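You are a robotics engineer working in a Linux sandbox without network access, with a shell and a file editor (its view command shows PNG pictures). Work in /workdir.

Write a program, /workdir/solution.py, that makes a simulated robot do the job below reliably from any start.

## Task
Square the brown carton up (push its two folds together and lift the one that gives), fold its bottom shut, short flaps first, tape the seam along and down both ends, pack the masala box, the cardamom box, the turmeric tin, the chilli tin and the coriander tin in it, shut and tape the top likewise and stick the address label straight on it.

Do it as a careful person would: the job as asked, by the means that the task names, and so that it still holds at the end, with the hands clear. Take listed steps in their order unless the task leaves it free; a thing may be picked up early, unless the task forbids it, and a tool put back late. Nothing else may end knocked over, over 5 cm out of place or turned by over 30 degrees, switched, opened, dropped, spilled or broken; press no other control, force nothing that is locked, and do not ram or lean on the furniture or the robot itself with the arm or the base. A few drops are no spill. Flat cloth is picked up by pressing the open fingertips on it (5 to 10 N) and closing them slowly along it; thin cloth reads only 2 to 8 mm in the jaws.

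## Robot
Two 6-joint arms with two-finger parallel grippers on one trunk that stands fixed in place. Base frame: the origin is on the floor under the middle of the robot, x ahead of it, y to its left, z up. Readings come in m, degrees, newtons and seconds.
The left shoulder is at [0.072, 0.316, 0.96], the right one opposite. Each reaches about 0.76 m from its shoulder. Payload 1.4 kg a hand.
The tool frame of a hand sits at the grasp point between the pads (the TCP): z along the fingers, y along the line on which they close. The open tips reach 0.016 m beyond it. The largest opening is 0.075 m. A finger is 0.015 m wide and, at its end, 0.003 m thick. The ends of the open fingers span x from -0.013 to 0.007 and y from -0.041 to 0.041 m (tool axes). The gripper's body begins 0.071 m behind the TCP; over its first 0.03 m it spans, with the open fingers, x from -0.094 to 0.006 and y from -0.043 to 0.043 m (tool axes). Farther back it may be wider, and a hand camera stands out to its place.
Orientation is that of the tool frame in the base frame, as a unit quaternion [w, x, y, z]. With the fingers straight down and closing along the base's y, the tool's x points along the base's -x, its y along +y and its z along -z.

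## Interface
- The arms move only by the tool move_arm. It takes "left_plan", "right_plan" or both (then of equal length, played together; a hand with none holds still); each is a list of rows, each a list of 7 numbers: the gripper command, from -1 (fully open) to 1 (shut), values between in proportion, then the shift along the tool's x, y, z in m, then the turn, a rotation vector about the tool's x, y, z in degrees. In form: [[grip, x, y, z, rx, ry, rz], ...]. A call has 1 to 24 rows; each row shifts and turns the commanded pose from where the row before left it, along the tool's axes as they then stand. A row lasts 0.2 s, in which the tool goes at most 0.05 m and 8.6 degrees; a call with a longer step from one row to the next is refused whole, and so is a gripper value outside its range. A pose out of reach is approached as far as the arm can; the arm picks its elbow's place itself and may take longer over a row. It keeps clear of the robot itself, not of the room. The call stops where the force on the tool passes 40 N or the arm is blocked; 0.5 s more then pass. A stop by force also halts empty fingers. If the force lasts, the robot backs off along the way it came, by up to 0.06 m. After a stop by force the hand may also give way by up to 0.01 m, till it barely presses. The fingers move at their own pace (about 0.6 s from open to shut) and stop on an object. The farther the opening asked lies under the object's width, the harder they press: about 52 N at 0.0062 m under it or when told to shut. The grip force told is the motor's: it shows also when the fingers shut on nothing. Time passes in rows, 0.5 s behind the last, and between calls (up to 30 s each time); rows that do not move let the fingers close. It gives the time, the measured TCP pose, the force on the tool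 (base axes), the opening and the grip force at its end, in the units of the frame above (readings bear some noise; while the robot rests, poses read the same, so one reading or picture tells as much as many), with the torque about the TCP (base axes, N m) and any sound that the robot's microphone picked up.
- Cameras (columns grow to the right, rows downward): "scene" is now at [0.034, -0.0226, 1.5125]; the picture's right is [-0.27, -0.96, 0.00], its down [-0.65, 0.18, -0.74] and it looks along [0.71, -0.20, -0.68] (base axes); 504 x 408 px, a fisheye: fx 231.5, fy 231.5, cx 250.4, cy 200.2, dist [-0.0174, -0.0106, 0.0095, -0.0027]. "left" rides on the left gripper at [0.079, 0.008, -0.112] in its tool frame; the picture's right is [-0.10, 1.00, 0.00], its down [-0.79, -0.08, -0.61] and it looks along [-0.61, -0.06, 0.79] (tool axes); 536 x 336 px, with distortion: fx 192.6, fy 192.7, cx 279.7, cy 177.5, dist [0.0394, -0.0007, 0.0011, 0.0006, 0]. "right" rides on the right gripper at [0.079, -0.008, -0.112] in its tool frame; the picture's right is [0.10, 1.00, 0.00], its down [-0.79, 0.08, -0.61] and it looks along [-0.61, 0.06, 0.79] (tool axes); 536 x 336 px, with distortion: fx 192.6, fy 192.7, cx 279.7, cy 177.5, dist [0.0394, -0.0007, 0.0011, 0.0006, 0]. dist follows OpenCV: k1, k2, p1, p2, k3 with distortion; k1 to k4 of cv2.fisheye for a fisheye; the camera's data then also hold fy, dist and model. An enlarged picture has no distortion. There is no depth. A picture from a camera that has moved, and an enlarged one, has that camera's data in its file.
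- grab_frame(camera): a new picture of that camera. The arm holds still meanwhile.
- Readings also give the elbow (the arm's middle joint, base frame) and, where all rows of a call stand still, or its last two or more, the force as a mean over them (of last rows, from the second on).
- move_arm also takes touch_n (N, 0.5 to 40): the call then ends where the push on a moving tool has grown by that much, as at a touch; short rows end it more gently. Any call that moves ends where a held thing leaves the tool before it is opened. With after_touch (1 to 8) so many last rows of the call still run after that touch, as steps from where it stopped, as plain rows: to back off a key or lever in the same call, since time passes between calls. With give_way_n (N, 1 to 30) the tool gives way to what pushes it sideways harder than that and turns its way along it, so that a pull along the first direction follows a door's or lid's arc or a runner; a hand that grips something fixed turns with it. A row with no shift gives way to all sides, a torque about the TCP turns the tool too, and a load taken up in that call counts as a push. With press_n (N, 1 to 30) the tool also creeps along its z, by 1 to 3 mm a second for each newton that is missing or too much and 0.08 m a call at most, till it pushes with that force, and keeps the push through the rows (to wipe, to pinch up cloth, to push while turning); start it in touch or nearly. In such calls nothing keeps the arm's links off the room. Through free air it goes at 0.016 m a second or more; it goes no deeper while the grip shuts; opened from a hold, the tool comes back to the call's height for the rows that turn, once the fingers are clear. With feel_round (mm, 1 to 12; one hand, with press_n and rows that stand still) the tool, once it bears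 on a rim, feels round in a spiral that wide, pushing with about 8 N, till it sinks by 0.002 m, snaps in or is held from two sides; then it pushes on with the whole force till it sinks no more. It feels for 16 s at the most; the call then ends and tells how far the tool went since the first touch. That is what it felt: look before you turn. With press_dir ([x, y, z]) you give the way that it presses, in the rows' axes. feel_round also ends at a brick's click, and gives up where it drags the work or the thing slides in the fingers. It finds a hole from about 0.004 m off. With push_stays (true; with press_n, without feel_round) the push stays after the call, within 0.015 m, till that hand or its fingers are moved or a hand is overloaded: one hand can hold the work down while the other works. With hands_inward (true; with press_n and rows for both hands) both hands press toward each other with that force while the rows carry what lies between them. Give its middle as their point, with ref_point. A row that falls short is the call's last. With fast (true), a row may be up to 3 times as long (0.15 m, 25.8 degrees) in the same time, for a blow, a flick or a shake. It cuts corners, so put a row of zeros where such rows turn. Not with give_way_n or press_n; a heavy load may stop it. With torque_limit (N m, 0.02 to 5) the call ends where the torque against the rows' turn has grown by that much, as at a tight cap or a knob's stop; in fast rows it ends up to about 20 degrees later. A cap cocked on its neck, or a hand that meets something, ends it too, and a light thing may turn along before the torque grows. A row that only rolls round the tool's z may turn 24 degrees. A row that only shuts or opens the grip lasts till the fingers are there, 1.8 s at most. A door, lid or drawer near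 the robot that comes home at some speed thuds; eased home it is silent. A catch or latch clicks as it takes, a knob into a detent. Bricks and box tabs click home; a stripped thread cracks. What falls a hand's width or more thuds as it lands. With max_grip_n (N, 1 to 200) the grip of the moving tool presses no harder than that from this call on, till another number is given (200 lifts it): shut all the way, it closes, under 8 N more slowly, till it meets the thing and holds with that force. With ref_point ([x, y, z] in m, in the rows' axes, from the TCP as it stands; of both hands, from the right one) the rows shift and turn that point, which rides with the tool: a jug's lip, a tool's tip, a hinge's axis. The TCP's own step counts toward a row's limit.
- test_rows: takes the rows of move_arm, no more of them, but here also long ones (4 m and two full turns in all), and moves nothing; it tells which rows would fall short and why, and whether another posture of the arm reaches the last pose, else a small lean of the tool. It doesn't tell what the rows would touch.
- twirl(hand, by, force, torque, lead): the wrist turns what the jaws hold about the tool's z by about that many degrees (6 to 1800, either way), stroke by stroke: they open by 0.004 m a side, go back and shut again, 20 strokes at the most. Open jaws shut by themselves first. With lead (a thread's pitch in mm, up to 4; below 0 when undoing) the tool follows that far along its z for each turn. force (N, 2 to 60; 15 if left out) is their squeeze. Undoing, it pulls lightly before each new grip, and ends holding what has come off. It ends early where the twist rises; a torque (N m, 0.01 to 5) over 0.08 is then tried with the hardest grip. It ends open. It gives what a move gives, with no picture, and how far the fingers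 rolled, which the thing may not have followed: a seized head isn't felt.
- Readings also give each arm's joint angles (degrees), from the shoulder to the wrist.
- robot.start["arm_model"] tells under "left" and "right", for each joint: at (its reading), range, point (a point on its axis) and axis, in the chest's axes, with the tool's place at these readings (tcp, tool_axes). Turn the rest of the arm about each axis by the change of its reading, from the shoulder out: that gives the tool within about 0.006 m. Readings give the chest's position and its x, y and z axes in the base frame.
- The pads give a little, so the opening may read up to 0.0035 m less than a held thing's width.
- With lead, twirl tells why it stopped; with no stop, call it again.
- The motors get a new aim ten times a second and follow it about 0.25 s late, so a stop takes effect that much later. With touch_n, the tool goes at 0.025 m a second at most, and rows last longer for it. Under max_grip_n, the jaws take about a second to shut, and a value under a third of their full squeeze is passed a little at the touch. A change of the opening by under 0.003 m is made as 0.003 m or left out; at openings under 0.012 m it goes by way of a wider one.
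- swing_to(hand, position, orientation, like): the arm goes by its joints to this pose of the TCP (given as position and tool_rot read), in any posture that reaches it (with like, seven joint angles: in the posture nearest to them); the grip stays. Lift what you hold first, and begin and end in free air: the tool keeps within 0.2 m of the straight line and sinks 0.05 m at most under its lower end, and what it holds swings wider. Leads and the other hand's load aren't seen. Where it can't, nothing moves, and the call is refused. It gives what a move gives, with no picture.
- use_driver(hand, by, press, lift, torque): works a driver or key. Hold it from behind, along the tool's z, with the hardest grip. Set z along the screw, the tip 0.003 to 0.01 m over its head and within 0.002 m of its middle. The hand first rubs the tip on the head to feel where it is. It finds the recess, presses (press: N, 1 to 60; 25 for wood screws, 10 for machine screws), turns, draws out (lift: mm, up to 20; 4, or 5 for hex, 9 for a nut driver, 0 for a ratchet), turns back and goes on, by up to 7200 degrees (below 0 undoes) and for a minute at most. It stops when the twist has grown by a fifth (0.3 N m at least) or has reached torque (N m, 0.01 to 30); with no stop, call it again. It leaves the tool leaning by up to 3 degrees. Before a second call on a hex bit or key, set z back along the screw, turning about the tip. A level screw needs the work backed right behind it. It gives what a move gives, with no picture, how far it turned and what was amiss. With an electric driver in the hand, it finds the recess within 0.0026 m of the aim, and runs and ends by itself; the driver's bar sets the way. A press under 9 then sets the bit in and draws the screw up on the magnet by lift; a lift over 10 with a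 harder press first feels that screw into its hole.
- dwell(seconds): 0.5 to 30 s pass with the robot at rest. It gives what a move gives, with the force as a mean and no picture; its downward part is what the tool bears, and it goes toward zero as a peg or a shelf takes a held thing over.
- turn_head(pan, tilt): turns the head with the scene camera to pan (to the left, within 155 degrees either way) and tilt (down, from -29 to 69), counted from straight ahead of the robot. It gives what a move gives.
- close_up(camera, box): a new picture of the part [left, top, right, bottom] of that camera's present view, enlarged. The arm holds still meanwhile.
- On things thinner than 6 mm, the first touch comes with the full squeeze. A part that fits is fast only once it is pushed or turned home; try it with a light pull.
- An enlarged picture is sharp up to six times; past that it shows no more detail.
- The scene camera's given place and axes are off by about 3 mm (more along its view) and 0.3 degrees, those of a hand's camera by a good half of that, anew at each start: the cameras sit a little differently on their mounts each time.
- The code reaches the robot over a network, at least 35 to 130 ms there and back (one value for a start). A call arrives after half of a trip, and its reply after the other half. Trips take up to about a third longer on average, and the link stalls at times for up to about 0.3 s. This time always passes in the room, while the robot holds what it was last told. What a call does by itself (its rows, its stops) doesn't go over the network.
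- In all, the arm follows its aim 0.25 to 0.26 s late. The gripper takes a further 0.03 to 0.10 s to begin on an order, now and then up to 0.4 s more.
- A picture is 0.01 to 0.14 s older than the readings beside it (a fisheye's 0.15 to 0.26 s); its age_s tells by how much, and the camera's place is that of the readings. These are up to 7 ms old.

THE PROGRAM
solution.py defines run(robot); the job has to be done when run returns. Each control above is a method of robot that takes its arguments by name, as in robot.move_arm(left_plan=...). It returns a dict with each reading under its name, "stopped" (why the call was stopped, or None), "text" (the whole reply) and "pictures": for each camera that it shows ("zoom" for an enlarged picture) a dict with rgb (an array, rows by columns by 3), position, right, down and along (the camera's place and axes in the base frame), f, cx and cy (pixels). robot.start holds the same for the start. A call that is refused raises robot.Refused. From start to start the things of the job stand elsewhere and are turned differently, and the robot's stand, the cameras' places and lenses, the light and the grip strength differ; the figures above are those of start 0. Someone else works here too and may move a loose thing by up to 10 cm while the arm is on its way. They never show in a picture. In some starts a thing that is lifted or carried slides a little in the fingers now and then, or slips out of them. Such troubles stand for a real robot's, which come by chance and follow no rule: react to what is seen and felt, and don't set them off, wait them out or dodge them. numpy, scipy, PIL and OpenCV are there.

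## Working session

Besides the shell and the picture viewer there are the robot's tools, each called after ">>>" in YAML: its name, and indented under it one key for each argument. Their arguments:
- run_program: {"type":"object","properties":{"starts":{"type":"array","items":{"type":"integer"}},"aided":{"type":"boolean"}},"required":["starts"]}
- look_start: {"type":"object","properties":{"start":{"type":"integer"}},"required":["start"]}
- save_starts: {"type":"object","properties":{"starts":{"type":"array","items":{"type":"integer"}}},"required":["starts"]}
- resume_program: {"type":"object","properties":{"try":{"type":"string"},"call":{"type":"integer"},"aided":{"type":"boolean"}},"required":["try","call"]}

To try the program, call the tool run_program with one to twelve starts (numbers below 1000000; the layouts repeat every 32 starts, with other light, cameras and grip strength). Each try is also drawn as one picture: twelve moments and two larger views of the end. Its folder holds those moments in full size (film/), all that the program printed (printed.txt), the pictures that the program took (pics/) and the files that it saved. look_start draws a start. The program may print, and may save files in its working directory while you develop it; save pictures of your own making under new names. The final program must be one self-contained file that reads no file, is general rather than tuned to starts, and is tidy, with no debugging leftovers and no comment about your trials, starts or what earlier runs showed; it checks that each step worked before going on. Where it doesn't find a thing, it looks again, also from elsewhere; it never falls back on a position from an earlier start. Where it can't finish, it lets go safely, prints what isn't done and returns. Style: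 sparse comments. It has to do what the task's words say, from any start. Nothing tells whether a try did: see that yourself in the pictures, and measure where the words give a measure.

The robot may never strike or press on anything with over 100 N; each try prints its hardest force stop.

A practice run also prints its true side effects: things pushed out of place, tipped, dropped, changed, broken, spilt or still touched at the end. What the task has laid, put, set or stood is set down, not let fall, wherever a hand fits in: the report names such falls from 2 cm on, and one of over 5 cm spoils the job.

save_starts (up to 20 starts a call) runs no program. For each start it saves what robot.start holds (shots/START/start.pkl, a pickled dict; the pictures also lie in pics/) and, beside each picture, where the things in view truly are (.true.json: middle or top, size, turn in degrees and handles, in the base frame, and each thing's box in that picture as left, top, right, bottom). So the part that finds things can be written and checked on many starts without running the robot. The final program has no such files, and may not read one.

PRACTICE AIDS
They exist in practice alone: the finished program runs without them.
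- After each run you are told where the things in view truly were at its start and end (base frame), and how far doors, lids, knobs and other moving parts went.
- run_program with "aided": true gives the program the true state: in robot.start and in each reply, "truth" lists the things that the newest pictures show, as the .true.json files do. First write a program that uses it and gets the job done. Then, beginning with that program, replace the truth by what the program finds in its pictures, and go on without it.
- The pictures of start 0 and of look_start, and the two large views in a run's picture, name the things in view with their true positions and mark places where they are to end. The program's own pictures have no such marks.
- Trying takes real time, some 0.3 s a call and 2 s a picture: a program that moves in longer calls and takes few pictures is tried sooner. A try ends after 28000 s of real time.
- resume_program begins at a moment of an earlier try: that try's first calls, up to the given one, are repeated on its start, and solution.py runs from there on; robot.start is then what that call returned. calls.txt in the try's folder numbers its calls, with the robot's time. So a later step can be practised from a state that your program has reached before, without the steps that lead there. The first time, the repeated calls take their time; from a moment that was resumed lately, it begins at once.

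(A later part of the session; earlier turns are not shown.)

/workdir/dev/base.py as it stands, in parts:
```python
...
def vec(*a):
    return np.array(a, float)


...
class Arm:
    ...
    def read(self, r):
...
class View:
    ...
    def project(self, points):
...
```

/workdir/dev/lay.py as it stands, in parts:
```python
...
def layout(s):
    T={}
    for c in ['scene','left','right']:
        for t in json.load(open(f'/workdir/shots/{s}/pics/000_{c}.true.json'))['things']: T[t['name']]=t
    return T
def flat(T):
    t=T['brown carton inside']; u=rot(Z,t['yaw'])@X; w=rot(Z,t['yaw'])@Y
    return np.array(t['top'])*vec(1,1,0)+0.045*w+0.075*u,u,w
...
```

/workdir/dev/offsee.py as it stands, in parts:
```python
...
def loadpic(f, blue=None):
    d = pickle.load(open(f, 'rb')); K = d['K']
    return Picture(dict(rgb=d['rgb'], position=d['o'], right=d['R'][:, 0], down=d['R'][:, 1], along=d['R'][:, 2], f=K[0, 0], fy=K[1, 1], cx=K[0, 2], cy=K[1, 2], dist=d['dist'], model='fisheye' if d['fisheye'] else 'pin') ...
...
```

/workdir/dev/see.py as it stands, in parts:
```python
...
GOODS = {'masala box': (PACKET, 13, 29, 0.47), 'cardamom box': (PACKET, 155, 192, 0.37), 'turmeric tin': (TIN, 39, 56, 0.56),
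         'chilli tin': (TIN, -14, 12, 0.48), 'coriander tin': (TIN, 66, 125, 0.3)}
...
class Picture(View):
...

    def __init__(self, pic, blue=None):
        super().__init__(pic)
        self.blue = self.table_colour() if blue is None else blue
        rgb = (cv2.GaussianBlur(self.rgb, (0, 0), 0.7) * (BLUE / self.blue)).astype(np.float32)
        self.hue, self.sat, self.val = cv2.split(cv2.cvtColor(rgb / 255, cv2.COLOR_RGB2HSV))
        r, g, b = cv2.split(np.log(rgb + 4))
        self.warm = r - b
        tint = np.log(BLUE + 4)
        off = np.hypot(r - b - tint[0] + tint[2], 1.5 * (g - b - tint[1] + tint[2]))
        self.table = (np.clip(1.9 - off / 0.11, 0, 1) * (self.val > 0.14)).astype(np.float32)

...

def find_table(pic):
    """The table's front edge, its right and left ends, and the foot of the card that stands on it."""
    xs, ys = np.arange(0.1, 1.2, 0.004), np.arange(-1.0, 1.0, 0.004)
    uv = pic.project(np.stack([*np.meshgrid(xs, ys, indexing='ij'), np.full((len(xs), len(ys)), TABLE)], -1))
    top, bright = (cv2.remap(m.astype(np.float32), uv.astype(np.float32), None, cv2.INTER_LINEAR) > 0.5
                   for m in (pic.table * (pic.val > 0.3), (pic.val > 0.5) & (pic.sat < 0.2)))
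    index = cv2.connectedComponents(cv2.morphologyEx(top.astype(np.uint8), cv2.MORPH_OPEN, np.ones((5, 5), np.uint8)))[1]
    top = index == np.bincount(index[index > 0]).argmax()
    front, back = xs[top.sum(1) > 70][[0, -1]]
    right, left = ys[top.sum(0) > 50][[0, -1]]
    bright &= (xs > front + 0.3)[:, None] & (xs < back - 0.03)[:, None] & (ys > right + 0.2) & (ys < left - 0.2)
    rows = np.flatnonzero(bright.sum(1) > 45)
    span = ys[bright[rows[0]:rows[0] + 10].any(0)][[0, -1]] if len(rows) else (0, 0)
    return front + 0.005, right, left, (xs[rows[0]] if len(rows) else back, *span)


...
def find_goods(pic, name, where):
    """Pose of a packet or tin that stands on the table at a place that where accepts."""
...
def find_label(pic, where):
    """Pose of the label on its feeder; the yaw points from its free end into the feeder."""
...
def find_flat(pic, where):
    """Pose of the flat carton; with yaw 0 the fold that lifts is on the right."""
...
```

```bash
cd /workdir/dev; for f in e27.py e28.py e29.py e30.py e31.py e33.py e34.py offsee.py t21.py t23.py off.py lay.py; do echo "#### $f"; cat $f; done; ls ../runs | tail -30 | tr '\n' ' '; ls ../runs/063_start1 2>/dev/null
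```

```text
#### e27.py
def gunerr(b):
    g = thing(b, 'red tape gun'); R = b.R
    if not g: return print('   gun unseen')
    G = R.R @ GUN_GRIP.T; o = R.p - G @ GUN_AT
    c, h = np.array(g['centre']), np.array(g['handles'][0])
    h0 = o + G @ vec(-0.0927, -0.0178, 0)
    print('   gun err centre', (1000 * (c - o)).round(), 'handle', (1000 * (h - h0)).round(), 'tilt', g['tilt'], g['yaw'], g['foot_top_z'])
    return (c - o) + ((c - o) - (h - h0)) * 1.5
def run(robot):
    b = Body(robot); L, R = b.L, b.R
    box = true_box(b, True); truthblocks(b, 'red tape gun'); t, n = box.t, box.n; carry(R, gun_balls(), GUN_AT, GUN_GRIP)
    b.blocks['carton'] = box.block(0.01, 0.01)
    T = Taping(b, box)
    b.travel({R: T.pose(-0.15, 0.03, 0)})
    for h in (0.03, -0.05):
        for k in range(2):
            r = T.play((-0.15, h, 0), step=0.015); R.trim = R.trim - (r[0] + 0.15) * t - (r[2] - h) * Z
        peek(b, box.at(-0.12, 0, 0.06), 70, 'hover'); gunerr(b)
        v = b.frame('left'); save(v, 'left'); zoomat(b, box.at(-0.12, 0, 0.04), 60, 'leftzoom', cam='left', view=v); save(b.frame('right'), 'right')
    b.memo.update(box=(box.c[0], box.c[1], box.yaw, box.c[2])); b.go(R)
#### e28.py
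def run(robot):
    b = Body(robot); L, R = b.L, b.R
    box = true_box(b, True); truthblocks(b, 'red tape gun'); t, n = box.t, box.n; carry(R, gun_balls(), GUN_AT, GUN_GRIP); b.blocks['carton'] = box.block(0.01, 0.01)
    T = Taping(b, box); play = T.play
    T.shift = T.shift - vec(0.009, -0.006, -0.007)
    r = play((-0.15, -0.05, 0)); R.trim = R.trim - (r[0] + 0.15) * t - (r[2] + 0.05) * Z
    r = play((-0.124, -0.05, 0, 7)); T.shift[0] += r[0] + 0.124
    r = play((-0.124, -0.03, 0, 7, -1)); R.trim = R.trim - (r[2] + 0.03) * Z
    r = play((-0.124, -0.016, 0, 7, -1))
    r = play((-0.124, -0.010, 0, 0, -1))
    r = play((-0.124, 0.02, 5, 0, -1), (-0.103, 0.02, 10))
    r = play((-0.103, 0.012, 12, 0.3, 7)); T.shift[2] += r[2] - 0.012
    r = play((-0.05, 0.012, 15, 1, 7))
    b.go(L, L.cp + 0.06 * Z + 0.02 * t, step=0.015); L.resync()
    z = unit(-Z - 1.4 * n - 0.4 * t); RL = tool(z, -Z); pl = box.at(0, 0.06, 0.004) - 0.014 * z
    b.travel({L: (pl + 0.03 * Z + 0.01 * n, RL, opening(0.04))}); b.settle(L)
    b.move({L: [L.loaded(pl, RL, (-18 * Z, pl))]}, step=0.01, rest=1); st(b, 'side', L)
    play((0.02, 0.012, 30, 1, 7)); r = play((0.08, 0.012, 50, 1, 7)); T.shift[2] += r[2] - 0.012
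    r = play((0.18 - r[0], 0.012, 54, 1, 7))
    r = play((0.1, 0.02, 54))
    r = play((0.13, 0.02, 54), (0.13, -0.006, 54))
    r = play((0.124, -0.006, 54, -7)); r = play((0.124, -0.05, 54, -7, 1))
    b.heard = []
    for g in (46, 40, 33, 26, 19, 12):
        play((0.124, -0.05, g, -5, 0))
        if 'snap' in b.heard: break
    play((0.17, -0.05, g))
    b.go(L, L.cp + 0.06 * Z + 0.04 * n, step=0.015); L.resync()
    b.travel({L: (vec(0.33, 0.33, 0.98), down(), 1)})
    lay_gun(b, vec(0.375, -0.22, 0.769), -42, GUN_AT, GUN_GRIP)
    look_from(b, R, box.at(-0.2, -0.13, 0.05), box.at(-0.11, 0, -0.04), 'far')
    b.travel({R: (vec(0.3, -0.28, 0.98), down(), -1)})
    peek(b, box.c, 55); b.go(R)
#### e29.py
def run(robot):
    b = Body(robot); L, R = b.L, b.R
    box = Box(0.4517, 0.0292, 147, 0.841); true_box(b, True); truthblocks(b, 'red tape gun'); t, n = box.t, box.n; carry(R, gun_balls(), GUN_AT, GUN_GRIP); b.blocks['carton'] = box.block(0.01, 0.01)
    T = Taping(b, box); play = T.play
    p0 = R.cp - T.pose(0.124, -0.05, 54, -7, 1)[0]; T.shift += vec(p0 @ t, p0 @ n, p0[2]); print(T.shift)
    play((0.124, -0.05, 54, -1.5, 0))
    for g in (49, 44, 39, 34, 29):
        play((0.124, -0.05, g, -1.5, 0))
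        if 'snap' in b.heard: break
    play((0.145, -0.05, g)); tr(b, 'brown carton')
    play((0.145, 0.05, 10), step=0.02); tr(b, 'brown carton')
    b.go(L, L.p + 0.04 * Z + 0.03 * n, step=0.015); L.resync(); tr(b, 'brown carton')
    b.travel({L: (vec(0.33, 0.33, 0.98), down(), 1)}); peek(b, box.c, 70)
    lay_gun(b, vec(0.375, -0.22, 0.769), -42, GUN_AT, GUN_GRIP)
    box = true_box(b, True); b.blocks['carton'] = box.block(0.01, 0.01)
    look_from(b, R, box.at(-0.2, -0.13, 0.05), box.at(-0.11, 0, -0.04), 'far')
    b.travel({R: (vec(0.3, -0.28, 0.98), down(), -1)})
    peek(b, box.c, 55); b.go(R)
#### e30.py
def run(robot):
    b = Body(robot); L, R = b.L, b.R
    box = true_box(b, True); truthblocks(b); b.blocks['carton'] = box.block(0.01, 0.01)
    turn_box(b, box, 65); st(b, 'turned'); tr(b, 'brown carton')
    c, d = vec(0.405, -0.43, 0.815), X
    p, Rp = pinch_pose(c - 0.046 * d + 0.002 * Z, d, 45)
    b.travel({L: (vec(0.3, 0.3, 0.98), down(), 1), R: (p - 0.05 * Rp[:, 2], Rp, opening(0.04))}); b.settle(R); save(b.frame('right'), 'hover')
    box = true_box(b, True); b.blocks['carton'] = box.block(0.01, 0.01)
    b.go(R, p, step=0.01); b.settle(R); st(b, 'in', R); v = b.frame('right'); zoomat(b, p, 70, 'in', cam='right', view=v)
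    b.go(R, grip=1, max_grip_n=7); st(b, 'pinch', R); zoomat(b, p, 70, 'pinch', cam='right', view=v); tr(b, 'address label')
    b.go(R, grip=1, max_grip_n=200)
    b.go(R, p + 0.1 * (Z - 0.5 * d), step=0.012); st(b, 'lift', R); tr(b, 'address label', 'label feeder')
    R.load = np.array([[x, 0, z, 0.015] for x in (-0.025, 0.025) for z in (0.03, 0.06, 0.1)])
    ahead = -box.t if box.t[0] < 0 else box.t; print(ahead)
    mid = box.at(0, 0, 0.005) - 0.036 * np.cross(Z, ahead)
    p, Rp = pinch_pose(mid - 0.02 * ahead + 0.09 * Z, ahead, 58)
    b.travel({R: (p, Rp)}); b.settle(R); peek(b, mid + 0.03 * Z, 50, 'over', 'address label'); save(b.frame('right'), 'over')
    b.memo.update(mid=mid, ahead=ahead); b.go(R)
#### e31.py
def run(robot):
    b = Body(robot); L, R = b.L, b.R
    mid, ahead = b.memo['mid'], b.memo['ahead']; left = np.cross(Z, ahead)
    box = true_box(b, True); truthblocks(b); b.blocks['carton'] = box.block(0.01, 0.01)
    def at(a, h): return pinch_pose(mid + a * ahead + h * Z, ahead, 58)
    for a, h in ((-0.005, 0.088), (-0.008, 0.07), (-0.024, 0.05), (-0.034, 0.03), (-0.04, 0.007)):
        b.move({R: [at(a, h)]}, step=0.008); st(b, 'lay', R); peek(b, mid, 45, 'lay', 'address label')
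    RL = tool(-Z - 0.6 * left, -ahead)
    def press(a, F, h=0.0):
        tip = mid + a * ahead + h * Z; return (*L.loaded(tip - 0.016 * RL[:, 2], RL, (-F * Z, tip)), 1)
    b.travel({L: press(0.03, 0, 0.04)}); b.settle(L)
    b.move({L: [press(0.03, 6)]}, step=0.008, rest=1); st(b, 'press', L); peek(b, mid, 45, 'press', 'address label')
    b.move({L: [press(0.045, 6), press(0.005, 6)]}, step=0.008, rest=1); st(b, 'press', L); tr(b, 'address label')
    b.go(R, R.cp + 0.006 * Z, grip=opening(0.015)); st(b, 'open', R); peek(b, mid, 45, 'open', 'address label'); save(b.frame('right'), 'open')
    b.go(R, R.cp - 0.04 * ahead, step=0.006); st(b, 'back', R); peek(b, mid, 45, 'back', 'address label')
    b.go(R, R.cp - 0.03 * ahead + 0.05 * Z); b.travel({R: (vec(0.3, -0.28, 0.98), down(), -1)}); peek(b, mid, 45, 'away', 'address label')
    b.move({L: [press(-0.052, 6)]}, step=0.008, rest=1); st(b, 'press', L)
    b.move({L: [press(-0.052, 0, 0.04)]}); b.travel({L: (vec(0.3, 0.3, 0.98), down(), 1)}); peek(b, mid, 45, 'done', 'address label'); b.go(L)
#### e33.py
def run(robot):
    b = Body(robot); L, R = b.L, b.R
    b.head(0, 58); peek(b, vec(0.42, 0, 0.75), 130); truthblocks(b)
    at = vec(-0.085, -0.0178, -0.003)
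    take_gun(b, vec(0.438, -0.281, 0.769), 2, at, down()); lay_gun(b, vec(0.42, -0.6, 0.769), -30, at, down())
    b.travel({L: (vec(0.415, 0.24, 0.84), rot(X, -30) @ down(), 1), R: (vec(0.415, -0.21, 0.84), down(), 1)})
    b.move({L: [(vec(0.415, 0.23, 0.775),)], R: [(vec(0.415, -0.205, 0.775),)]})
    trial(b, 33, 0, y=0.078)
    for tl in (10, 22, 33, 44, 55): trial(b, tl, -4)
    for trr in (-12, 4): trial(b, 33, trr)
    for dn in (3, 18): trial(b, 33, -4, dn=dn)
    for hr in (0.002, 0.004, 0.006, 0.008): trial(b, 33, 28, hr=hr)
    for hl in (0.001, 0.002, 0.003): trial(b, 25, -4, hl=hl)
#### e34.py
import json
def run(robot):
    b = Body(robot); L, R = b.L, b.R
    b.blocks['unknown'] = [(vec(0.6, 0, 0.76), np.eye(3), vec(0.8, 1.5, 0.14)), (vec(0.8, 0, 0.87), np.eye(3), vec(0.14, 0.5, 0.26))]
    b.travel({a: (vec(0.04, 0.58 * a.side, 0.99), down(95 * a.side), -1) for a in (L, R)})
    b.head(0, 58); v = b.frame('scene'); save(v, 'all'); T = {}
    for name, p, half in (('left', (0.42, 0.33, 0.76), 100), ('mid', (0.4, 0.02, 0.74), 85), ('right', (0.4, -0.37, 0.78), 85)):
        zoomat(b, vec(*p), half, name, view=v); T.update({t['name']: t for t in b.truth})
    json.dump(T, open('truth.json', 'w'))
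    b.head(150, 0)
#### offsee.py
from off import *
from lay import layout, flat
import glob, json, time
exec(open('/workdir/dev/see.py').read())
def loadpic(f, blue=None):
    d = pickle.load(open(f, 'rb')); K = d['K']
    return Picture(dict(rgb=d['rgb'], position=d['o'], right=d['R'][:, 0], down=d['R'][:, 1], along=d['R'][:, 2], f=K[0, 0], fy=K[1, 1], cx=K[0, 2], cy=K[1, 2], dist=d['dist'], model='fisheye' if d['fisheye'] else 'pin'), blue)
def draw(im, pic, parts, col=(0, 255, 0)):
    cv2.drawContours(im, cv2.findContours(pic.mask(parts), cv2.RETR_LIST, cv2.CHAIN_APPROX_NONE)[0], -1, col, 1)
#### t21.py
from offsee import *
anywhere = lambda p: 0.15 < p[0] < 0.78 and abs(p[1]) < 0.72
def err(pose, c, yaw, per=360):
    return 'NONE' if pose is None else '%3.0f %3.0f %4.1f' % (1000 * (pose[0] - c[0]), 1000 * (pose[1] - c[1]), wrap(pose[2] - yaw, per) if per else 0)
ims = []
for d in sorted(glob.glob('/workdir/runs/063_*')):
    t0 = time.time(); T = json.load(open(d + '/truth.json')); T.update(layout(int(d[-2:]) % 32))
    a = loadpic(d + '/p01_all.pkl'); l, m, r = (loadpic(d + f, a.blue) for f in ('/p02_left.pkl', '/p03_mid.pkl', '/p04_right.pkl'))
    out = [d[-2:], str(np.round(np.hstack(find_table(a)), 2))]; il, im, ir = (p.rgb.copy() for p in (l, m, r))
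    for k in GOODS:
        p = find_goods(l, k, anywhere); out.append(err(p, T[k]['centre'], T[k]['yaw'], 180 * ('box' in k)))
        if p is not None: draw(il, l, goods_shape(k, p))
    p = find_flat(m, anywhere); out.append('F ' + err(p, flat(T)[0], T['brown carton inside']['yaw'] + 90))
    if p is not None: draw(im, m, placed(FLAT, p))
    p = find_gun(r, anywhere); out.append('G ' + err(p, T.get('red tape gun', {'centre': (0, 0) if p is None else p})['centre'], 2))
    if p is not None: draw(ir, r, placed(GUN_RED, p))
    p = find_label(r, anywhere); out.append('L ' + err(p, T['address label']['centre'], T['address label']['yaw'] + 90))
    if p is not None: draw(ir, r, placed([CORNERS * LABEL], p, LABEL_Z))
    print(' | '.join(out), round(time.time() - t0, 1)); ims.append(np.hstack([il, im, ir]))
cv2.imwrite('/tmp/m.png', np.vstack([ims[0], ims[5]])[..., ::-1])
#### t23.py
from offsee import *
rows=[]
for d in sorted(glob.glob('/workdir/runs/063_*')):
    a = loadpic(d + '/p01_all.pkl'); z = 0.89; k = np.arange(-0.02, 0.0201, 0.0005)
    def edge(p, d):
        uv = a.project(vec(*p, z) + k[:, None] * d).astype(np.float32)
        v = np.log(cv2.remap(a.rgb.astype(np.float32).sum(2), uv[None], None, cv2.INTER_LINEAR)[0] + 10)
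        g = np.clip(v[12:] - v[:-12], 0, None) ** 4
        return (g @ k[6:-6]) / g.sum()
    ys = np.linspace(-0.32, 0.32, 33); e = np.array([edge((0.158, y), X) for y in ys]); s = np.median((e[16:] - e[:17]) / 0.32)
    sl = [edge((x, 0.35), Y) for x in np.linspace(0.11, 0.15, 5)]; sr = [edge((x, -0.35), -Y) for x in np.linspace(0.11, 0.15, 5)]
    bl = [edge((x, 0.35), Y) for x in np.linspace(-0.03, 0.0, 3)]; br = [edge((x, -0.35), -Y) for x in np.linspace(-0.03, 0.0, 3)]
    print(d[-2:], 'x %.1f slope %.2f' % (1000 * np.median(e - s * ys), np.degrees(s)), *[(1000 * np.array(q)).round(1) for q in (sl, sr, bl, br)])
a = loadpic(d + '/p01_all.pkl'); im = cv2.resize(np.clip(a.rgb * 1.6, 0, 255).astype(np.uint8), None, fx=3, fy=3)
for p in a.project([(x, y, 0.89) for x in (0.158, 0.11, 0, -0.03) for y in (-0.35, 0, 0.35)]): cv2.circle(im, tuple((p * 3 + 1).astype(int)), 3, (255, 0, 0), -1)
cv2.imwrite('/tmp/m.png', im[500:, :, ::-1])
#### off.py
import sys; sys.path.insert(0,'/workdir/dev')
from base import *
import pickle
np.set_printoptions(precision=3, suppress=True, linewidth=200)
S=pickle.load(open('/workdir/shots/4/start.pkl','rb'))
L,R=Arm('left',S),Arm('right',S)
def loadview(f):
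    v=View.__new__(View); v.__dict__.update(pickle.load(open(f,'rb'))); return v
def chk(a,p,Rm,tag=''):
    q,m=solve(a,np.array(p,float),Rm); print(tag,a.name,np.array(p),np.degrees(q).round(0),round(m,1)); return m
#### lay.py
from off import *
import json
def layout(s):
    T={}
    for c in ['scene','left','right']:
        for t in json.load(open(f'/workdir/shots/{s}/pics/000_{c}.true.json'))['things']: T[t['name']]=t
    return T
def flat(T):
    t=T['brown carton inside']; u=rot(Z,t['yaw'])@X; w=rot(Z,t['yaw'])@Y
    return np.array(t['top'])*vec(1,1,0)+0.045*w+0.075*u,u,w
if __name__=='__main__':
  W=np.full((4*420,8*260,3),255,np.uint8)
  for s in range(32):
    T=layout(s); c,u,w=flat(T)
    def px(p): return (int(s%8*260+130-(p[1])*190),int(s//8*420+300-p[0]*190))
    im=np.full((330,520,3),255,np.uint8)
    def px(p): return (int(260-p[1]*380),int(330-p[0]*380))
    def rect(c,u,w,a,b,col): cv2.polylines(im,[np.array([px(c+u*i*a/2+w*j*b/2) for i,j in((1,1),(1,-1),(-1,-1),(-1,1))])],True,col,2)
    rect(c,u,w,0.37,0.25,(0,100,160)); rect(c,u,w,0.37,0.1,(0,100,160))
    for k,t in T.items():
        if 'size' in t and 'carton' not in k:
            if 'tin' in k: cv2.circle(im,px(t['centre']),10,(0,150,0),2)
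            else: rect(np.array(t['centre']),rot(Z,t['yaw'])@X,rot(Z,t['yaw'])@Y,*t['size'][:2],(0,0,255) if 'gun' in k else (200,0,0))
    for y in(0.3,-0.3): cv2.circle(im,px((0.06,y)),5,(0,0,0),-1); cv2.circle(im,px((0.06,y)),int(0.48*380),(200,200,200),1)
    cv2.putText(im,'%d yaw %d'%(s,T['brown carton inside']['yaw']),(5,20),0,0.7,(0,0,0),2); cv2.rectangle(im,(0,0),(519,329),(0,0,0),1)
    globals().setdefault('ims',[]).append(im)
  cv2.imwrite('/tmp/a.png',cv2.resize(np.vstack([np.hstack(ims[i:i+4]) for i in range(0,32,4)]),None,fx=.7,fy=.7,interpolation=cv2.INTER_AREA))
050_start28 051_start28 052_start28 053_start28 054_start28 055_start28 056_start28 057_start28 058_start28 059_start28 060_start28 061_start124 061_start156 061_start188 061_start28 061_start60 061_start92 062_start92 063_start32 063_start33 063_start34 063_start37 063_start41 063_start45 063_start47 063_start49 063_start53 063_start56 063_start61 063_start63 
```

```bash
cd /workdir/dev; python3 lay.py; ls ../runs/063_start32 ../runs/063_start32/pics; python3 - <<'E'
import json
print(json.dumps(json.load(open('/workdir/shots/28/pics/000_scene.true.json')))[:5000])
E
```

```text
../runs/063_start32:
calls.txt
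film
film.png
p01_all.pkl
p01_all.png
p02_left.pkl
p02_left.png
p03_mid.pkl
p03_mid.png
p04_right.pkl
p04_right.png
pics
printed.txt
solution.py
state.pkl
truth.json

../runs/063_start32/pics:
000_left.json
000_left.png
000_right.json
000_right.png
000_scene.json
000_scene.png
005_scene.json
005_scene.png
006_zoom.json
006_zoom.png
007_zoom.json
007_zoom.png
008_zoom.json
008_zoom.png
{"time_s": 0.0, "things": [{"name": "brown carton", "centre": [0.415, 0.075, 0.742], "size": [0.22, 0.101, 0.004], "yaw": -90.0, "tilt": 0, "foot_top_z": [0.74, 0.743]}, {"name": "masala box", "centre": [0.49, 0.444, 0.758], "size": [0.085, 0.048, 0.036], "yaw": -144.0, "tilt": 0, "foot_top_z": [0.74, 0.776], "box": [119, 236, 136, 253]}, {"name": "brown carton inside", "top": [0.37, 0.075, 0.818], "size": [0.208, 0.138], "yaw": -90.0}, {"name": "cardamom box", "centre": [0.553, 0.277, 0.758], "size": [0.085, 0.048, 0.036], "yaw": 27.0, "tilt": 0, "foot_top_z": [0.74, 0.776], "box": [155, 213, 175, 237]}, {"name": "turmeric tin", "centre": [0.27, 0.364, 0.76], "size": [0.054, 0.054, 0.041], "yaw": -55.0, "tilt": 0, "foot_top_z": [0.74, 0.781], "box": [126, 282, 146, 302]}, {"name": "chilli tin", "centre": [0.374, 0.37, 0.76], "size": [0.054, 0.054, 0.041], "yaw": 18.0, "tilt": 0, "foot_top_z": [0.74, 0.781], "box": [129, 256, 146, 275]}, {"name": "coriander tin", "centre": [0.624, 0.187, 0.76], "size": [0.054, 0.054, 0.041], "yaw": -115.0, "tilt": 0, "foot_top_z": [0.74, 0.781], "box": [181, 200, 194, 217]}, {"name": "address label", "centre": [0.405, -0.43, 0.815], "size": [0.076, 0.114, 0.0], "yaw": -90.0, "tilt": 0, "foot_top_z": [0.814, 0.816], "box": [339, 220, 368, 249]}, {"name": "label feeder", "centre": [0.431, -0.43, 0.777], "size": [0.12, 0.118, 0.075], "yaw": -90.0, "tilt": 0, "foot_top_z":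 [0.74, 0.815], "box": [326, 215, 369, 251]}, {"name": "red tape gun", "centre": [0.438, -0.281, 0.769], "size": [0.307, 0.125, 0.058], "yaw": 2.0, "tilt": 0, "foot_top_z": [0.74, 0.798], "handles": [[0.346, -0.302, 0.769]], "box": [290, 199, 333, 276]}, {"name": "brown carton left bottom flap", "centre": [0.33, 0.11, 0.748], "handles": [[0.3, 0.086, 0.749]], "moves": "turns", "axis": [0.0, -1.0, 0.03], "pivot": [0.368, 0.11, 0.748], "now": 0.0, "shut_open": [90.0, 0.0], "box": [184, 263, 228, 290]}, {"name": "brown carton left wall", "centre": [0.415, 0.11, 0.748], "moves": "turns", "axis": [-1.0, 0.0, 0.0], "pivot": [0.415, 0.035, 0.749], "now": 2.0, "shut_open": [90.0, 0.0], "box": [184, 241, 227, 270]}, {"name": "brown carton front bottom flap", "centre": [0.326, 0.075, 0.742], "handles": [[0.296, 0.111, 0.742]], "moves": "turns", "axis": [0.0, 1.0, 0.0], "pivot": [0.364, 0.075, 0.742], "now": 0.0, "shut_open": [90.0, 0.0], "box": [185, 266, 245, 291]}, {"name": "brown carton left top flap", "centre": [0.5, 0.11, 0.748], "handles": [[0.53, 0.11, 0.748]], "moves": "turns", "axis": [0.0, 1.0, -0.03], "pivot": [0.462, 0.11, 0.748], "now": 0.0, "shut_open": [90.0, 0.0], "box": [187, 225, 226, 246]}, {"name": "brown carton right bottom flap", "centre": [0.33, -0.11, 0.744], "handles": [[0.3, -0.086, 0.744]], "moves": "turns", "axis": [0.0, 1.0, -0.03], "pivot": [0.368, -0.11, 0.744], "now": -0.0, "shut_open": [90.0, 0.0]}, {"name": "brown carton front top flap", "centre": [0.504, 0.075, 0.742], "handles": [[0.534, 0.075, 0.742]], "moves": "turns", "axis": [0.0, -1.0, 0.0], "pivot": [0.466, 0.075, 0.742], "now": 0.0, "shut_open": [90.0, 0.0]}]}
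```

View /tmp/a.png

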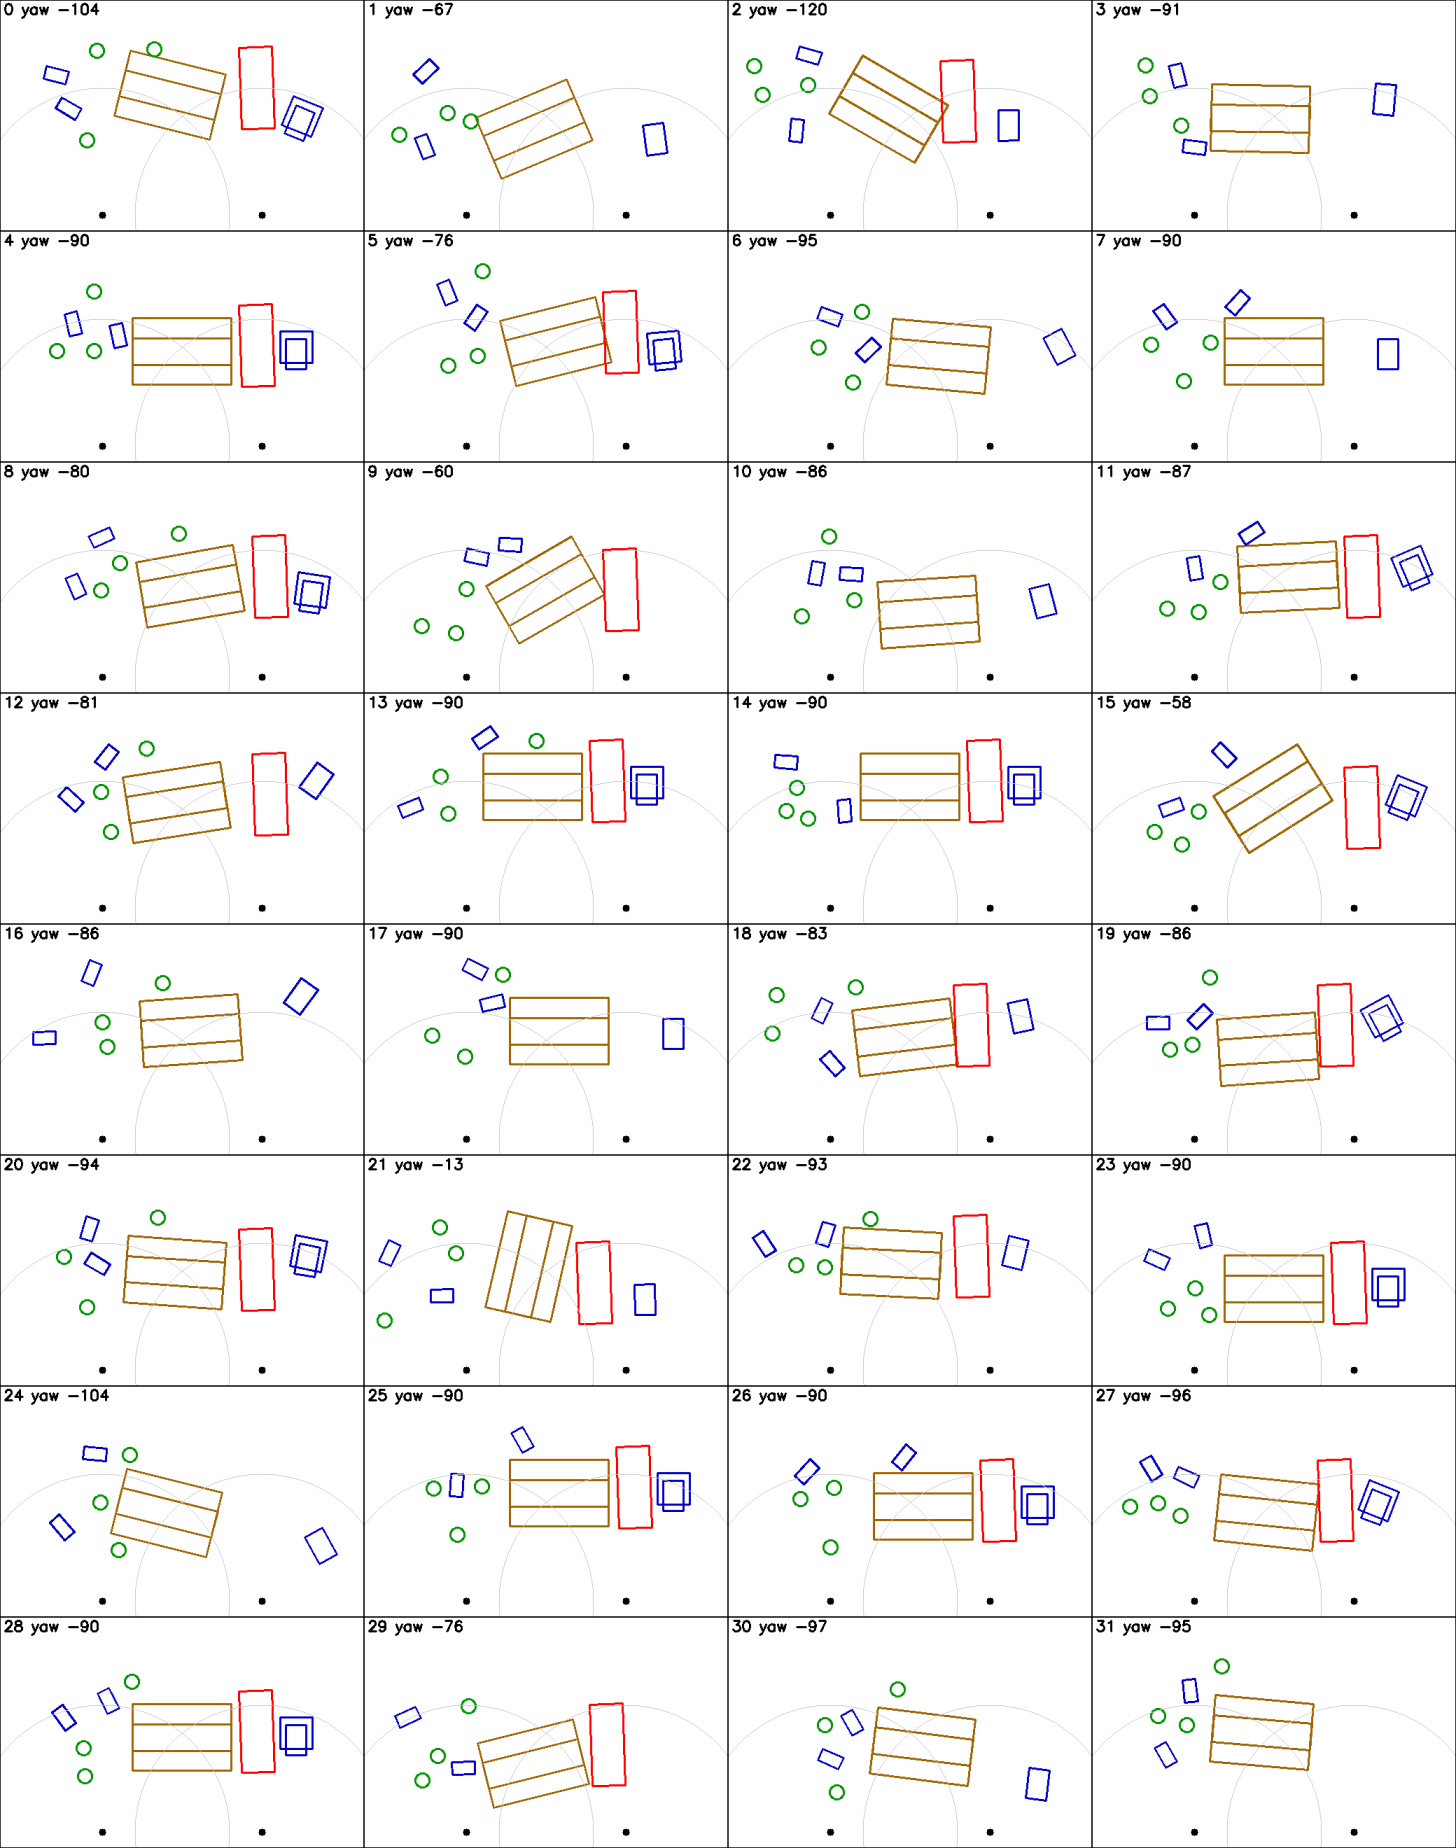

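View /workdir/runs/063_start32/p01_all.png

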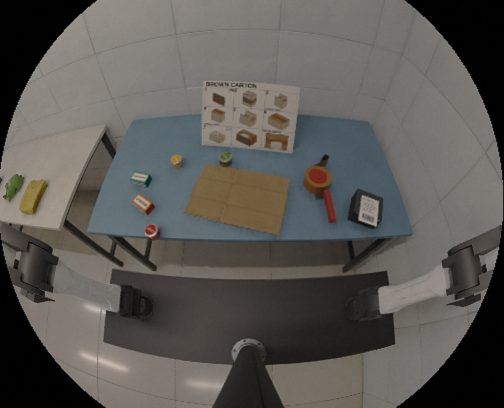

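```bash
cd /workdir/dev; cat > t23.py <<'E'
from offsee import *
z = 0.89; k = np.arange(-0.025, 0.0251, 0.0005)
def edge(a, p, d):
    uv = a.project(vec(*p, z) + k[:, None] * d).astype(np.float32)
    v = cv2.remap(a.rgb.astype(np.float32).sum(2), uv[None], None, cv2.INTER_LINEAR)[0]
    g = np.clip(v[12:] - v[:-12], 0, None) ** 4
    return (g @ k[6:-6]) / g.sum()
for d in sorted(glob.glob('/workdir/runs/063_*')):
    a = loadpic(d + '/p01_all.pkl')
    ys = np.linspace(-0.32, 0.32, 33); e = np.array([edge(a, (0.158, y), X) for y in ys]); s = np.median((e[16:] - e[:17]) / 0.32)
    sl = [edge(a, (x, 0.41), Y) for x in (0.14, 0.13, -0.01, -0.02)]; sr = [edge(a, (x, -0.41), -Y) for x in (0.14, 0.13, -0.01, -0.02)]
    bk = [edge(a, (-0.05, y), -X) for y in (-0.35, -0.2, -0.1, 0.1, 0.2, 0.35)]
    print(d[-2:], a.o, 'x %.1f slope %.2f' % (1000 * np.median(e - s * ys), np.degrees(s)), *[(1000 * np.array(q)).round(1) for q in (sl, sr, bk)])
im = cv2.resize(np.clip(a.rgb * 1.6, 0, 255).astype(np.uint8), None, fx=2.5, fy=2.5)
for p in a.project([(x, y, 0.89) for x in (0.158, 0.13, -0.01, -0.05) for y in (-0.41, 0, 0.41)]): cv2.circle(im, tuple((p * 2.5 + 1).astype(int)), 3, (255, 0, 0), -1)
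cv2.imwrite('/tmp/m.png', im[500:, :, ::-1])
E
python3 t23.py
```

```text
32 [0.023 0.    1.492] x -3.1 slope 0.14 [6.5 6.2 6.6 6.4] [-5.3 -5.2 -5.1 -5.1] [21.8 21.9 21.7 21.7 21.7 21.6]
33 [ 0.023 -0.     1.492] x -0.4 slope 0.06 [19.9 10.   8.4  8.2] [ -0.9 -18.7  -1.   -1.5] [21.3 21.6 21.3 21.3 21.6 21.3]
34 [ 0.023 -0.     1.492] x -3.8 slope 0.22 [5.8 5.7 5.4 5.6] [ 1.8 -1.9  2.   2. ] [20.8 21.8 12.7 12.9 21.9 -8. ]
37 [0.023 0.    1.492] x 0.0 slope -0.14 [ 0.1  0.   0.4 -0.4] [-2.3 -1.9 -1.5 -2. ] [19.9 19.7 20.  20.5 20.5 20.5]
41 [0.023 0.    1.492] x -4.2 slope -0.01 [4.  1.6 3.2 5.1] [ 0.7  0.4 -0.  -0.4] [ 21.7   1.4  19.9  16.6  21.8 -10.2]
45 [ 0.023 -0.     1.492] x -4.2 slope -0.28 [4.6 4.6 3.4 4.3] [-5.8 -5.4 -4.5 -4.9] [21.4 21.6 21.7 21.9 20.1 10.3]
47 [ 0.023 -0.     1.492] x 2.5 slope 0.02 [-0.1 -0.  -1.  -0.6] [-2.2 -1.6 -2.  -2.1] [18.5 18.2 18.  17.8 17.8 17.7]
49 [ 0.023 -0.     1.492] x -3.4 slope 0.02 [4.2 4.4 3.2 3.7] [5.  4.9 4.4 4.7] [21.9 12.2 21.3 -5.2 13.7  0.4]
53 [0.023 0.    1.492] x 1.1 slope -0.00 [18.2  5.2  5.1  5. ] [-15.   -1.1  -2.7  -2.9] [19.8 19.6 19.6 19.9 20.  20.1]
56 [ 0.023 -0.     1.492] x -3.5 slope -0.14 [-0.2 18.9 -0.1 -0.1] [7.3 6.  5.7 5.9] [21.8 21.6 21.5 21.7 21.7 21.9]
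61 [0.023 0.    1.492] x 1.7 slope -0.01 [9.9 8.4 8.6 8.6] [ -5.  -20.5  -4.4  -4.4] [19.9 19.7 19.7 20.  20.  20.2]
63 [ 0.023 -0.     1.492] x 1.3 slope -0.35 [3.7 4.  3.  3. ] [-2.  -1.7 -0.1 -0.4] [17.5 18.9 19.5 20.7 20.9 21.4]
```

View /tmp/m.png

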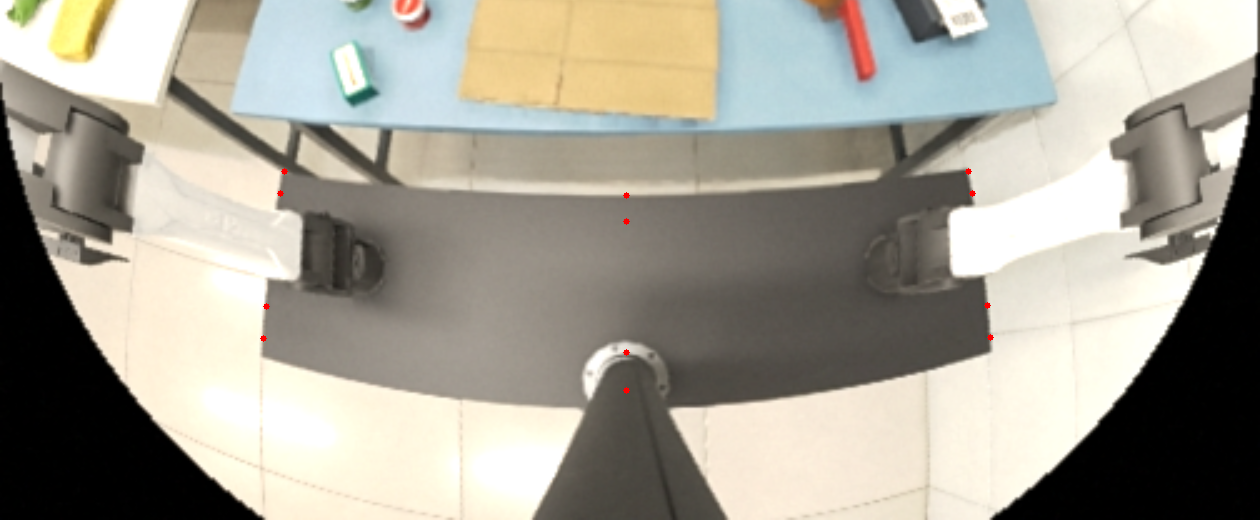

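```bash
cd /workdir/dev; python3 - <<'E'
s=open('see.py').read()
s=s.replace('''    def __init__(self, pic, blue=None):
        super().__init__(pic)
''','''    def __init__(self, pic, blue=None, mount=np.zeros(6)):
        super().__init__(pic)
        self.o, self.R = self.o + mount[:3], Rot.from_rotvec(mount[3:]).as_matrix() @ self.R
''')
s=s.replace('''def find_table(pic):''','''PLATE = (0.156, -0.0745, 0.412, 0.89)


def find_mount(pic):
    """The head camera's error in place and turn, from the edges of the robot's own base plate."""
    front, back, half, z = PLATE
    marks = [((x, y, z), d) for x, d in ((front, X), (back, -X)) for y in np.linspace(-0.38, 0.38, 30) if x > 0 or abs(y) > 0.12]
    marks += [((x, s * half, z), s * Y) for s in (1, -1) for x in (*np.linspace(0.12, 0.15, 7), *np.linspace(-0.065, -0.01, 7))]
    at, out = (np.array(m) for m in zip(*marks))
    k = np.arange(-0.022, 0.0221, 0.0005)
    uv = pic.project(at[:, None] + k[:, None] * out[:, None]).astype(np.float32)
    line = cv2.remap(pic.rgb.astype(np.float32).sum(2), uv, None, cv2.INTER_LINEAR)
    rise = np.clip(line[:, 12:] - line[:, :-12], 0.01, None) ** 4
    rays = at + out * (rise @ k[6:-6] / rise.sum(1))[:, None] - pic.o

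    def misses(m):
        d, o = Rot.from_rotvec(m[3:]).apply(rays), pic.o + m[:3]
        off = ((o + d * (z - o[2]) / d[:, 2:] - at) * out).sum(1) / 0.0008
        return np.r_[np.sign(off) * np.sqrt(np.log1p(off ** 2)), m / (0.003, 0.003, 0.004, 0.004, 0.004, 0.004)]

    return least_squares(misses, np.zeros(6), x_scale=0.003).x


def find_table(pic):''')
open('see.py','w').write(s)
s=open('offsee.py').read()
s=s.replace("def loadpic(f, blue=None):","def loadpic(f, blue=None, mount=np.zeros(6)):").replace("else 'pin'), blue)","else 'pin'), blue, mount)")
open('offsee.py','w').write(s)
E
cat > t24.py <<'E'
from offsee import *
import offsee
where = lambda p: 0.15 < p[0] < 0.72 and abs(p[1]) < 0.72
E=[]
for d in sorted(glob.glob('/workdir/runs/063_*')):
    T = json.load(open(d + '/truth.json')); T.update(layout(int(d[-2:]) % 32))
    a = loadpic(d + '/p01_all.pkl'); M = find_mount(a); row=[]
    for mount in (np.zeros(6), M):
        l, m, r = (loadpic(d + f, a.blue, mount) for f in ('/p02_left.pkl', '/p03_mid.pkl', '/p04_right.pkl'))
        e = [np.median([find_goods(l, k, where)[:2] - T[k]['centre'][:2] for k in GOODS if 'tin' in k], 0)]
        e.append(find_flat(m, where)[:2] - flat(T)[0][:2]); e.append(find_label(r, where)[:2] - T['address label']['centre'][:2])
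        row.append(1000 * np.hstack(e))
    E.append(row); print(d[-2:], (1000 * M).round(1), *np.round(row))
E=np.array(E); print(E.mean(0).round(1)); print(E.std(0).round(1))
E
python3 t24.py
```

```text
32 [ 0.2 -2.7  2.  -3.7 -0.8  3. ] [-2.  3. -2.  3. -4.  4.] [-0. -0. -0. -2. -0. -2.]
33 [-0.6 -1.2 -2.  -3.9  1.4  0.3] [ 6.  7.  3.  4.  2. -1.] [ 2.  1.  1. -1.  0. -4.]
34 [ 2.3  0.1 -2.5 -2.1  0.1  2. ] [ 2.  5. -0.  0. -2. -3.] [ 0.  2. -0. -1.  0. -3.]Traceback (most recent call last):
  File "/workdir/dev/t24.py", line 10, in <module>
    e = [np.median([find_goods(l, k, where)[:2] - T[k]['centre'][:2] for k in GOODS if 'tin' in k], 0)]
                    ~~~~~~~~~~~~~~~~~~~~~~~^^^^
TypeError: 'NoneType' object is not subscriptable
```

```bash
cd /workdir/dev; sed -i 's/p\[0\] < 0.72/p[0] < 0.78/' t24.py; python3 t24.py
```

```text
32 [ 0.2 -2.7  2.  -3.7 -0.8  3. ] [-2.  3. -2.  3. -4.  4.] [-0. -0. -0. -2. -0. -2.]
33 [-0.6 -1.2 -2.  -3.9  1.4  0.3] [ 6.  7.  3.  4.  2. -1.] [ 2.  1.  1. -1.  0. -4.]
34 [ 2.3  0.1 -2.5 -2.1  0.1  2. ] [ 2.  5. -0.  0. -2. -3.] [ 0.  2. -0. -1.  0. -3.]
37 [-3.1 -0.8  4.3 -0.1  0.1 -2.3] [-1. -1. -1. -1. -1.  2.] [-1. -1. -2. -2. -1. -2.]
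41 [ 1.5 -2.1 -0.1  0.2 -0.8  1. ] [-1.  2. -3. -1. -4. -2.] [-0.  1. -1. -2. -2. -4.]
45 [-0.  -2.2  3.8 -3.  -1.9 -4.2] [-5.  4. -4.  4. -3.  7.] [ 1.  0.  1. -2.  1. -3.]
47 [-3.1 -0.9  4.8  0.2  4.   0.9] [ 4. -0.  4. -1.  4. -1.] [-1.  0. -1. -1.  0. -2.]
49 [ 3.5  1.4 -3.2 -1.   2.4 -0.8] [ 1.  2.  1. -2.  2. -7.] [ 0.  1.  0. -1.  2. -4.]
53 [-3.4 -1.8  1.8 -2.4  0.6 -0.4] [5. 5. 4. 2. 4. 3.] [ 1.  2.  1. -1. -1. -3.]
56 [ 1.7 -0.7 -1.1  4.2  0.1  0.3] [-1. -3. -2. -5. -2. -8.] [ 0. -0. -1. -2. -1. -3.]
61 [-3.4 -3.8  0.3 -3.2  0.9 -0.7] [5. 8. 4. 5. 4. 5.] [ 1.  1.  0. -1.  0. -1.]
63 [-3.9 -0.8  1.1 -1.4 -0.5 -6.7] [2. 5. 1. 3. 5. 4.] [ 2.  1. -1. -2. -0. -3.]
[[ 1.2  3.2  0.4  1.   0.5  0.3]
 [ 0.5  0.6 -0.4 -1.6 -0.1 -2.8]]
[[3.2 3.2 2.8 2.8 3.3 4.5]
 [1.  0.8 0.9 0.5 1.  0.7]]
```

```bash
cd /workdir; ls runs/04[6-9]*/p*png runs/05[0-9]*/p*png | tr '\n' ' ' | sed 's/runs\///g; s/_start28//g; s/.png//g'; cat mont.py
```

```text
046/p01_parked 046/p02_free 047/p01_parked 047/p02_free 047/p03_up 048/p01_parked 048/p02_free 048/p03_up 049/p01_look 049/p02_look 049/p03_over 049/p04_in 049/p05_over 049/p06_in 049/p07_over 049/p08_in 049/p09_over 049/p10_in 049/p11_look 050/p01_feeder 050/p02_look 050/p03_bar0 050/p04_bar1 050/p05_bar2 050/p06_bar3 050/p07_shut 050/p08_free 051/p01_look 051/p02_bar2 051/p03_bar3 051/p04_shut 051/p05_free 052/p01_card 052/p02_look 052/p03_look 052/p04_gun 053/p01_card 053/p02_look 053/p03_look 053/p04_gun 054/p01_look 054/p02_gunover 054/p03_gunheld 054/p04_prepin 055/p01_look 055/p02_hover 055/p03_left 055/p04_leftzoom 055/p05_right 055/p06_hover 055/p07_left 055/p08_leftzoom 055/p09_right 056/p01_look 056/p02_far 056/p03_look 057/p01_look 057/p02_look 057/p03_look 057/p04_far 057/p05_look 058/p01_look 058/p02_hover 058/p03_look 058/p04_in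 058/p05_pinch 058/p06_lift 058/p07_lift 058/p08_lift 058/p09_lift 058/p10_held 059/p01_look 059/p02_hover 059/p03_look 059/p04_in 059/p05_pinch 059/p06_over 059/p07_over import sys
from PIL import Image, ImageDraw
out=sys.argv[1]; n=int(sys.argv[2]); fs=sys.argv[3:]
ims=[Image.open(f).convert('RGB') for f in fs]
w=max(i.width for i in ims); h=max(i.height for i in ims)
W=Image.new('RGB',(w*n,h*((len(ims)+n-1)//n)))
for i,im in enumerate(ims):
    ImageDraw.Draw(im).text((3,3),fs[i].split('/')[-1],fill=(255,255,0))
    W.paste(im,(i%n*w,i//n*h))
W.save(out)
```

```bash
cd /workdir; python3 mont.py /tmp/m.png 3 runs/049*/p0[3478]*.png runs/054*/p0[23]*.png runs/059*/p0[27]*.png runs/055*/p05*.png; python3 mont.py /tmp/n.png 4 runs/049*/p0[12]*.png runs/048*/p0[12]*.png runs/055*/p0[26]*.png runs/059*/p0[36]*.png
```

```text
(no output)
```

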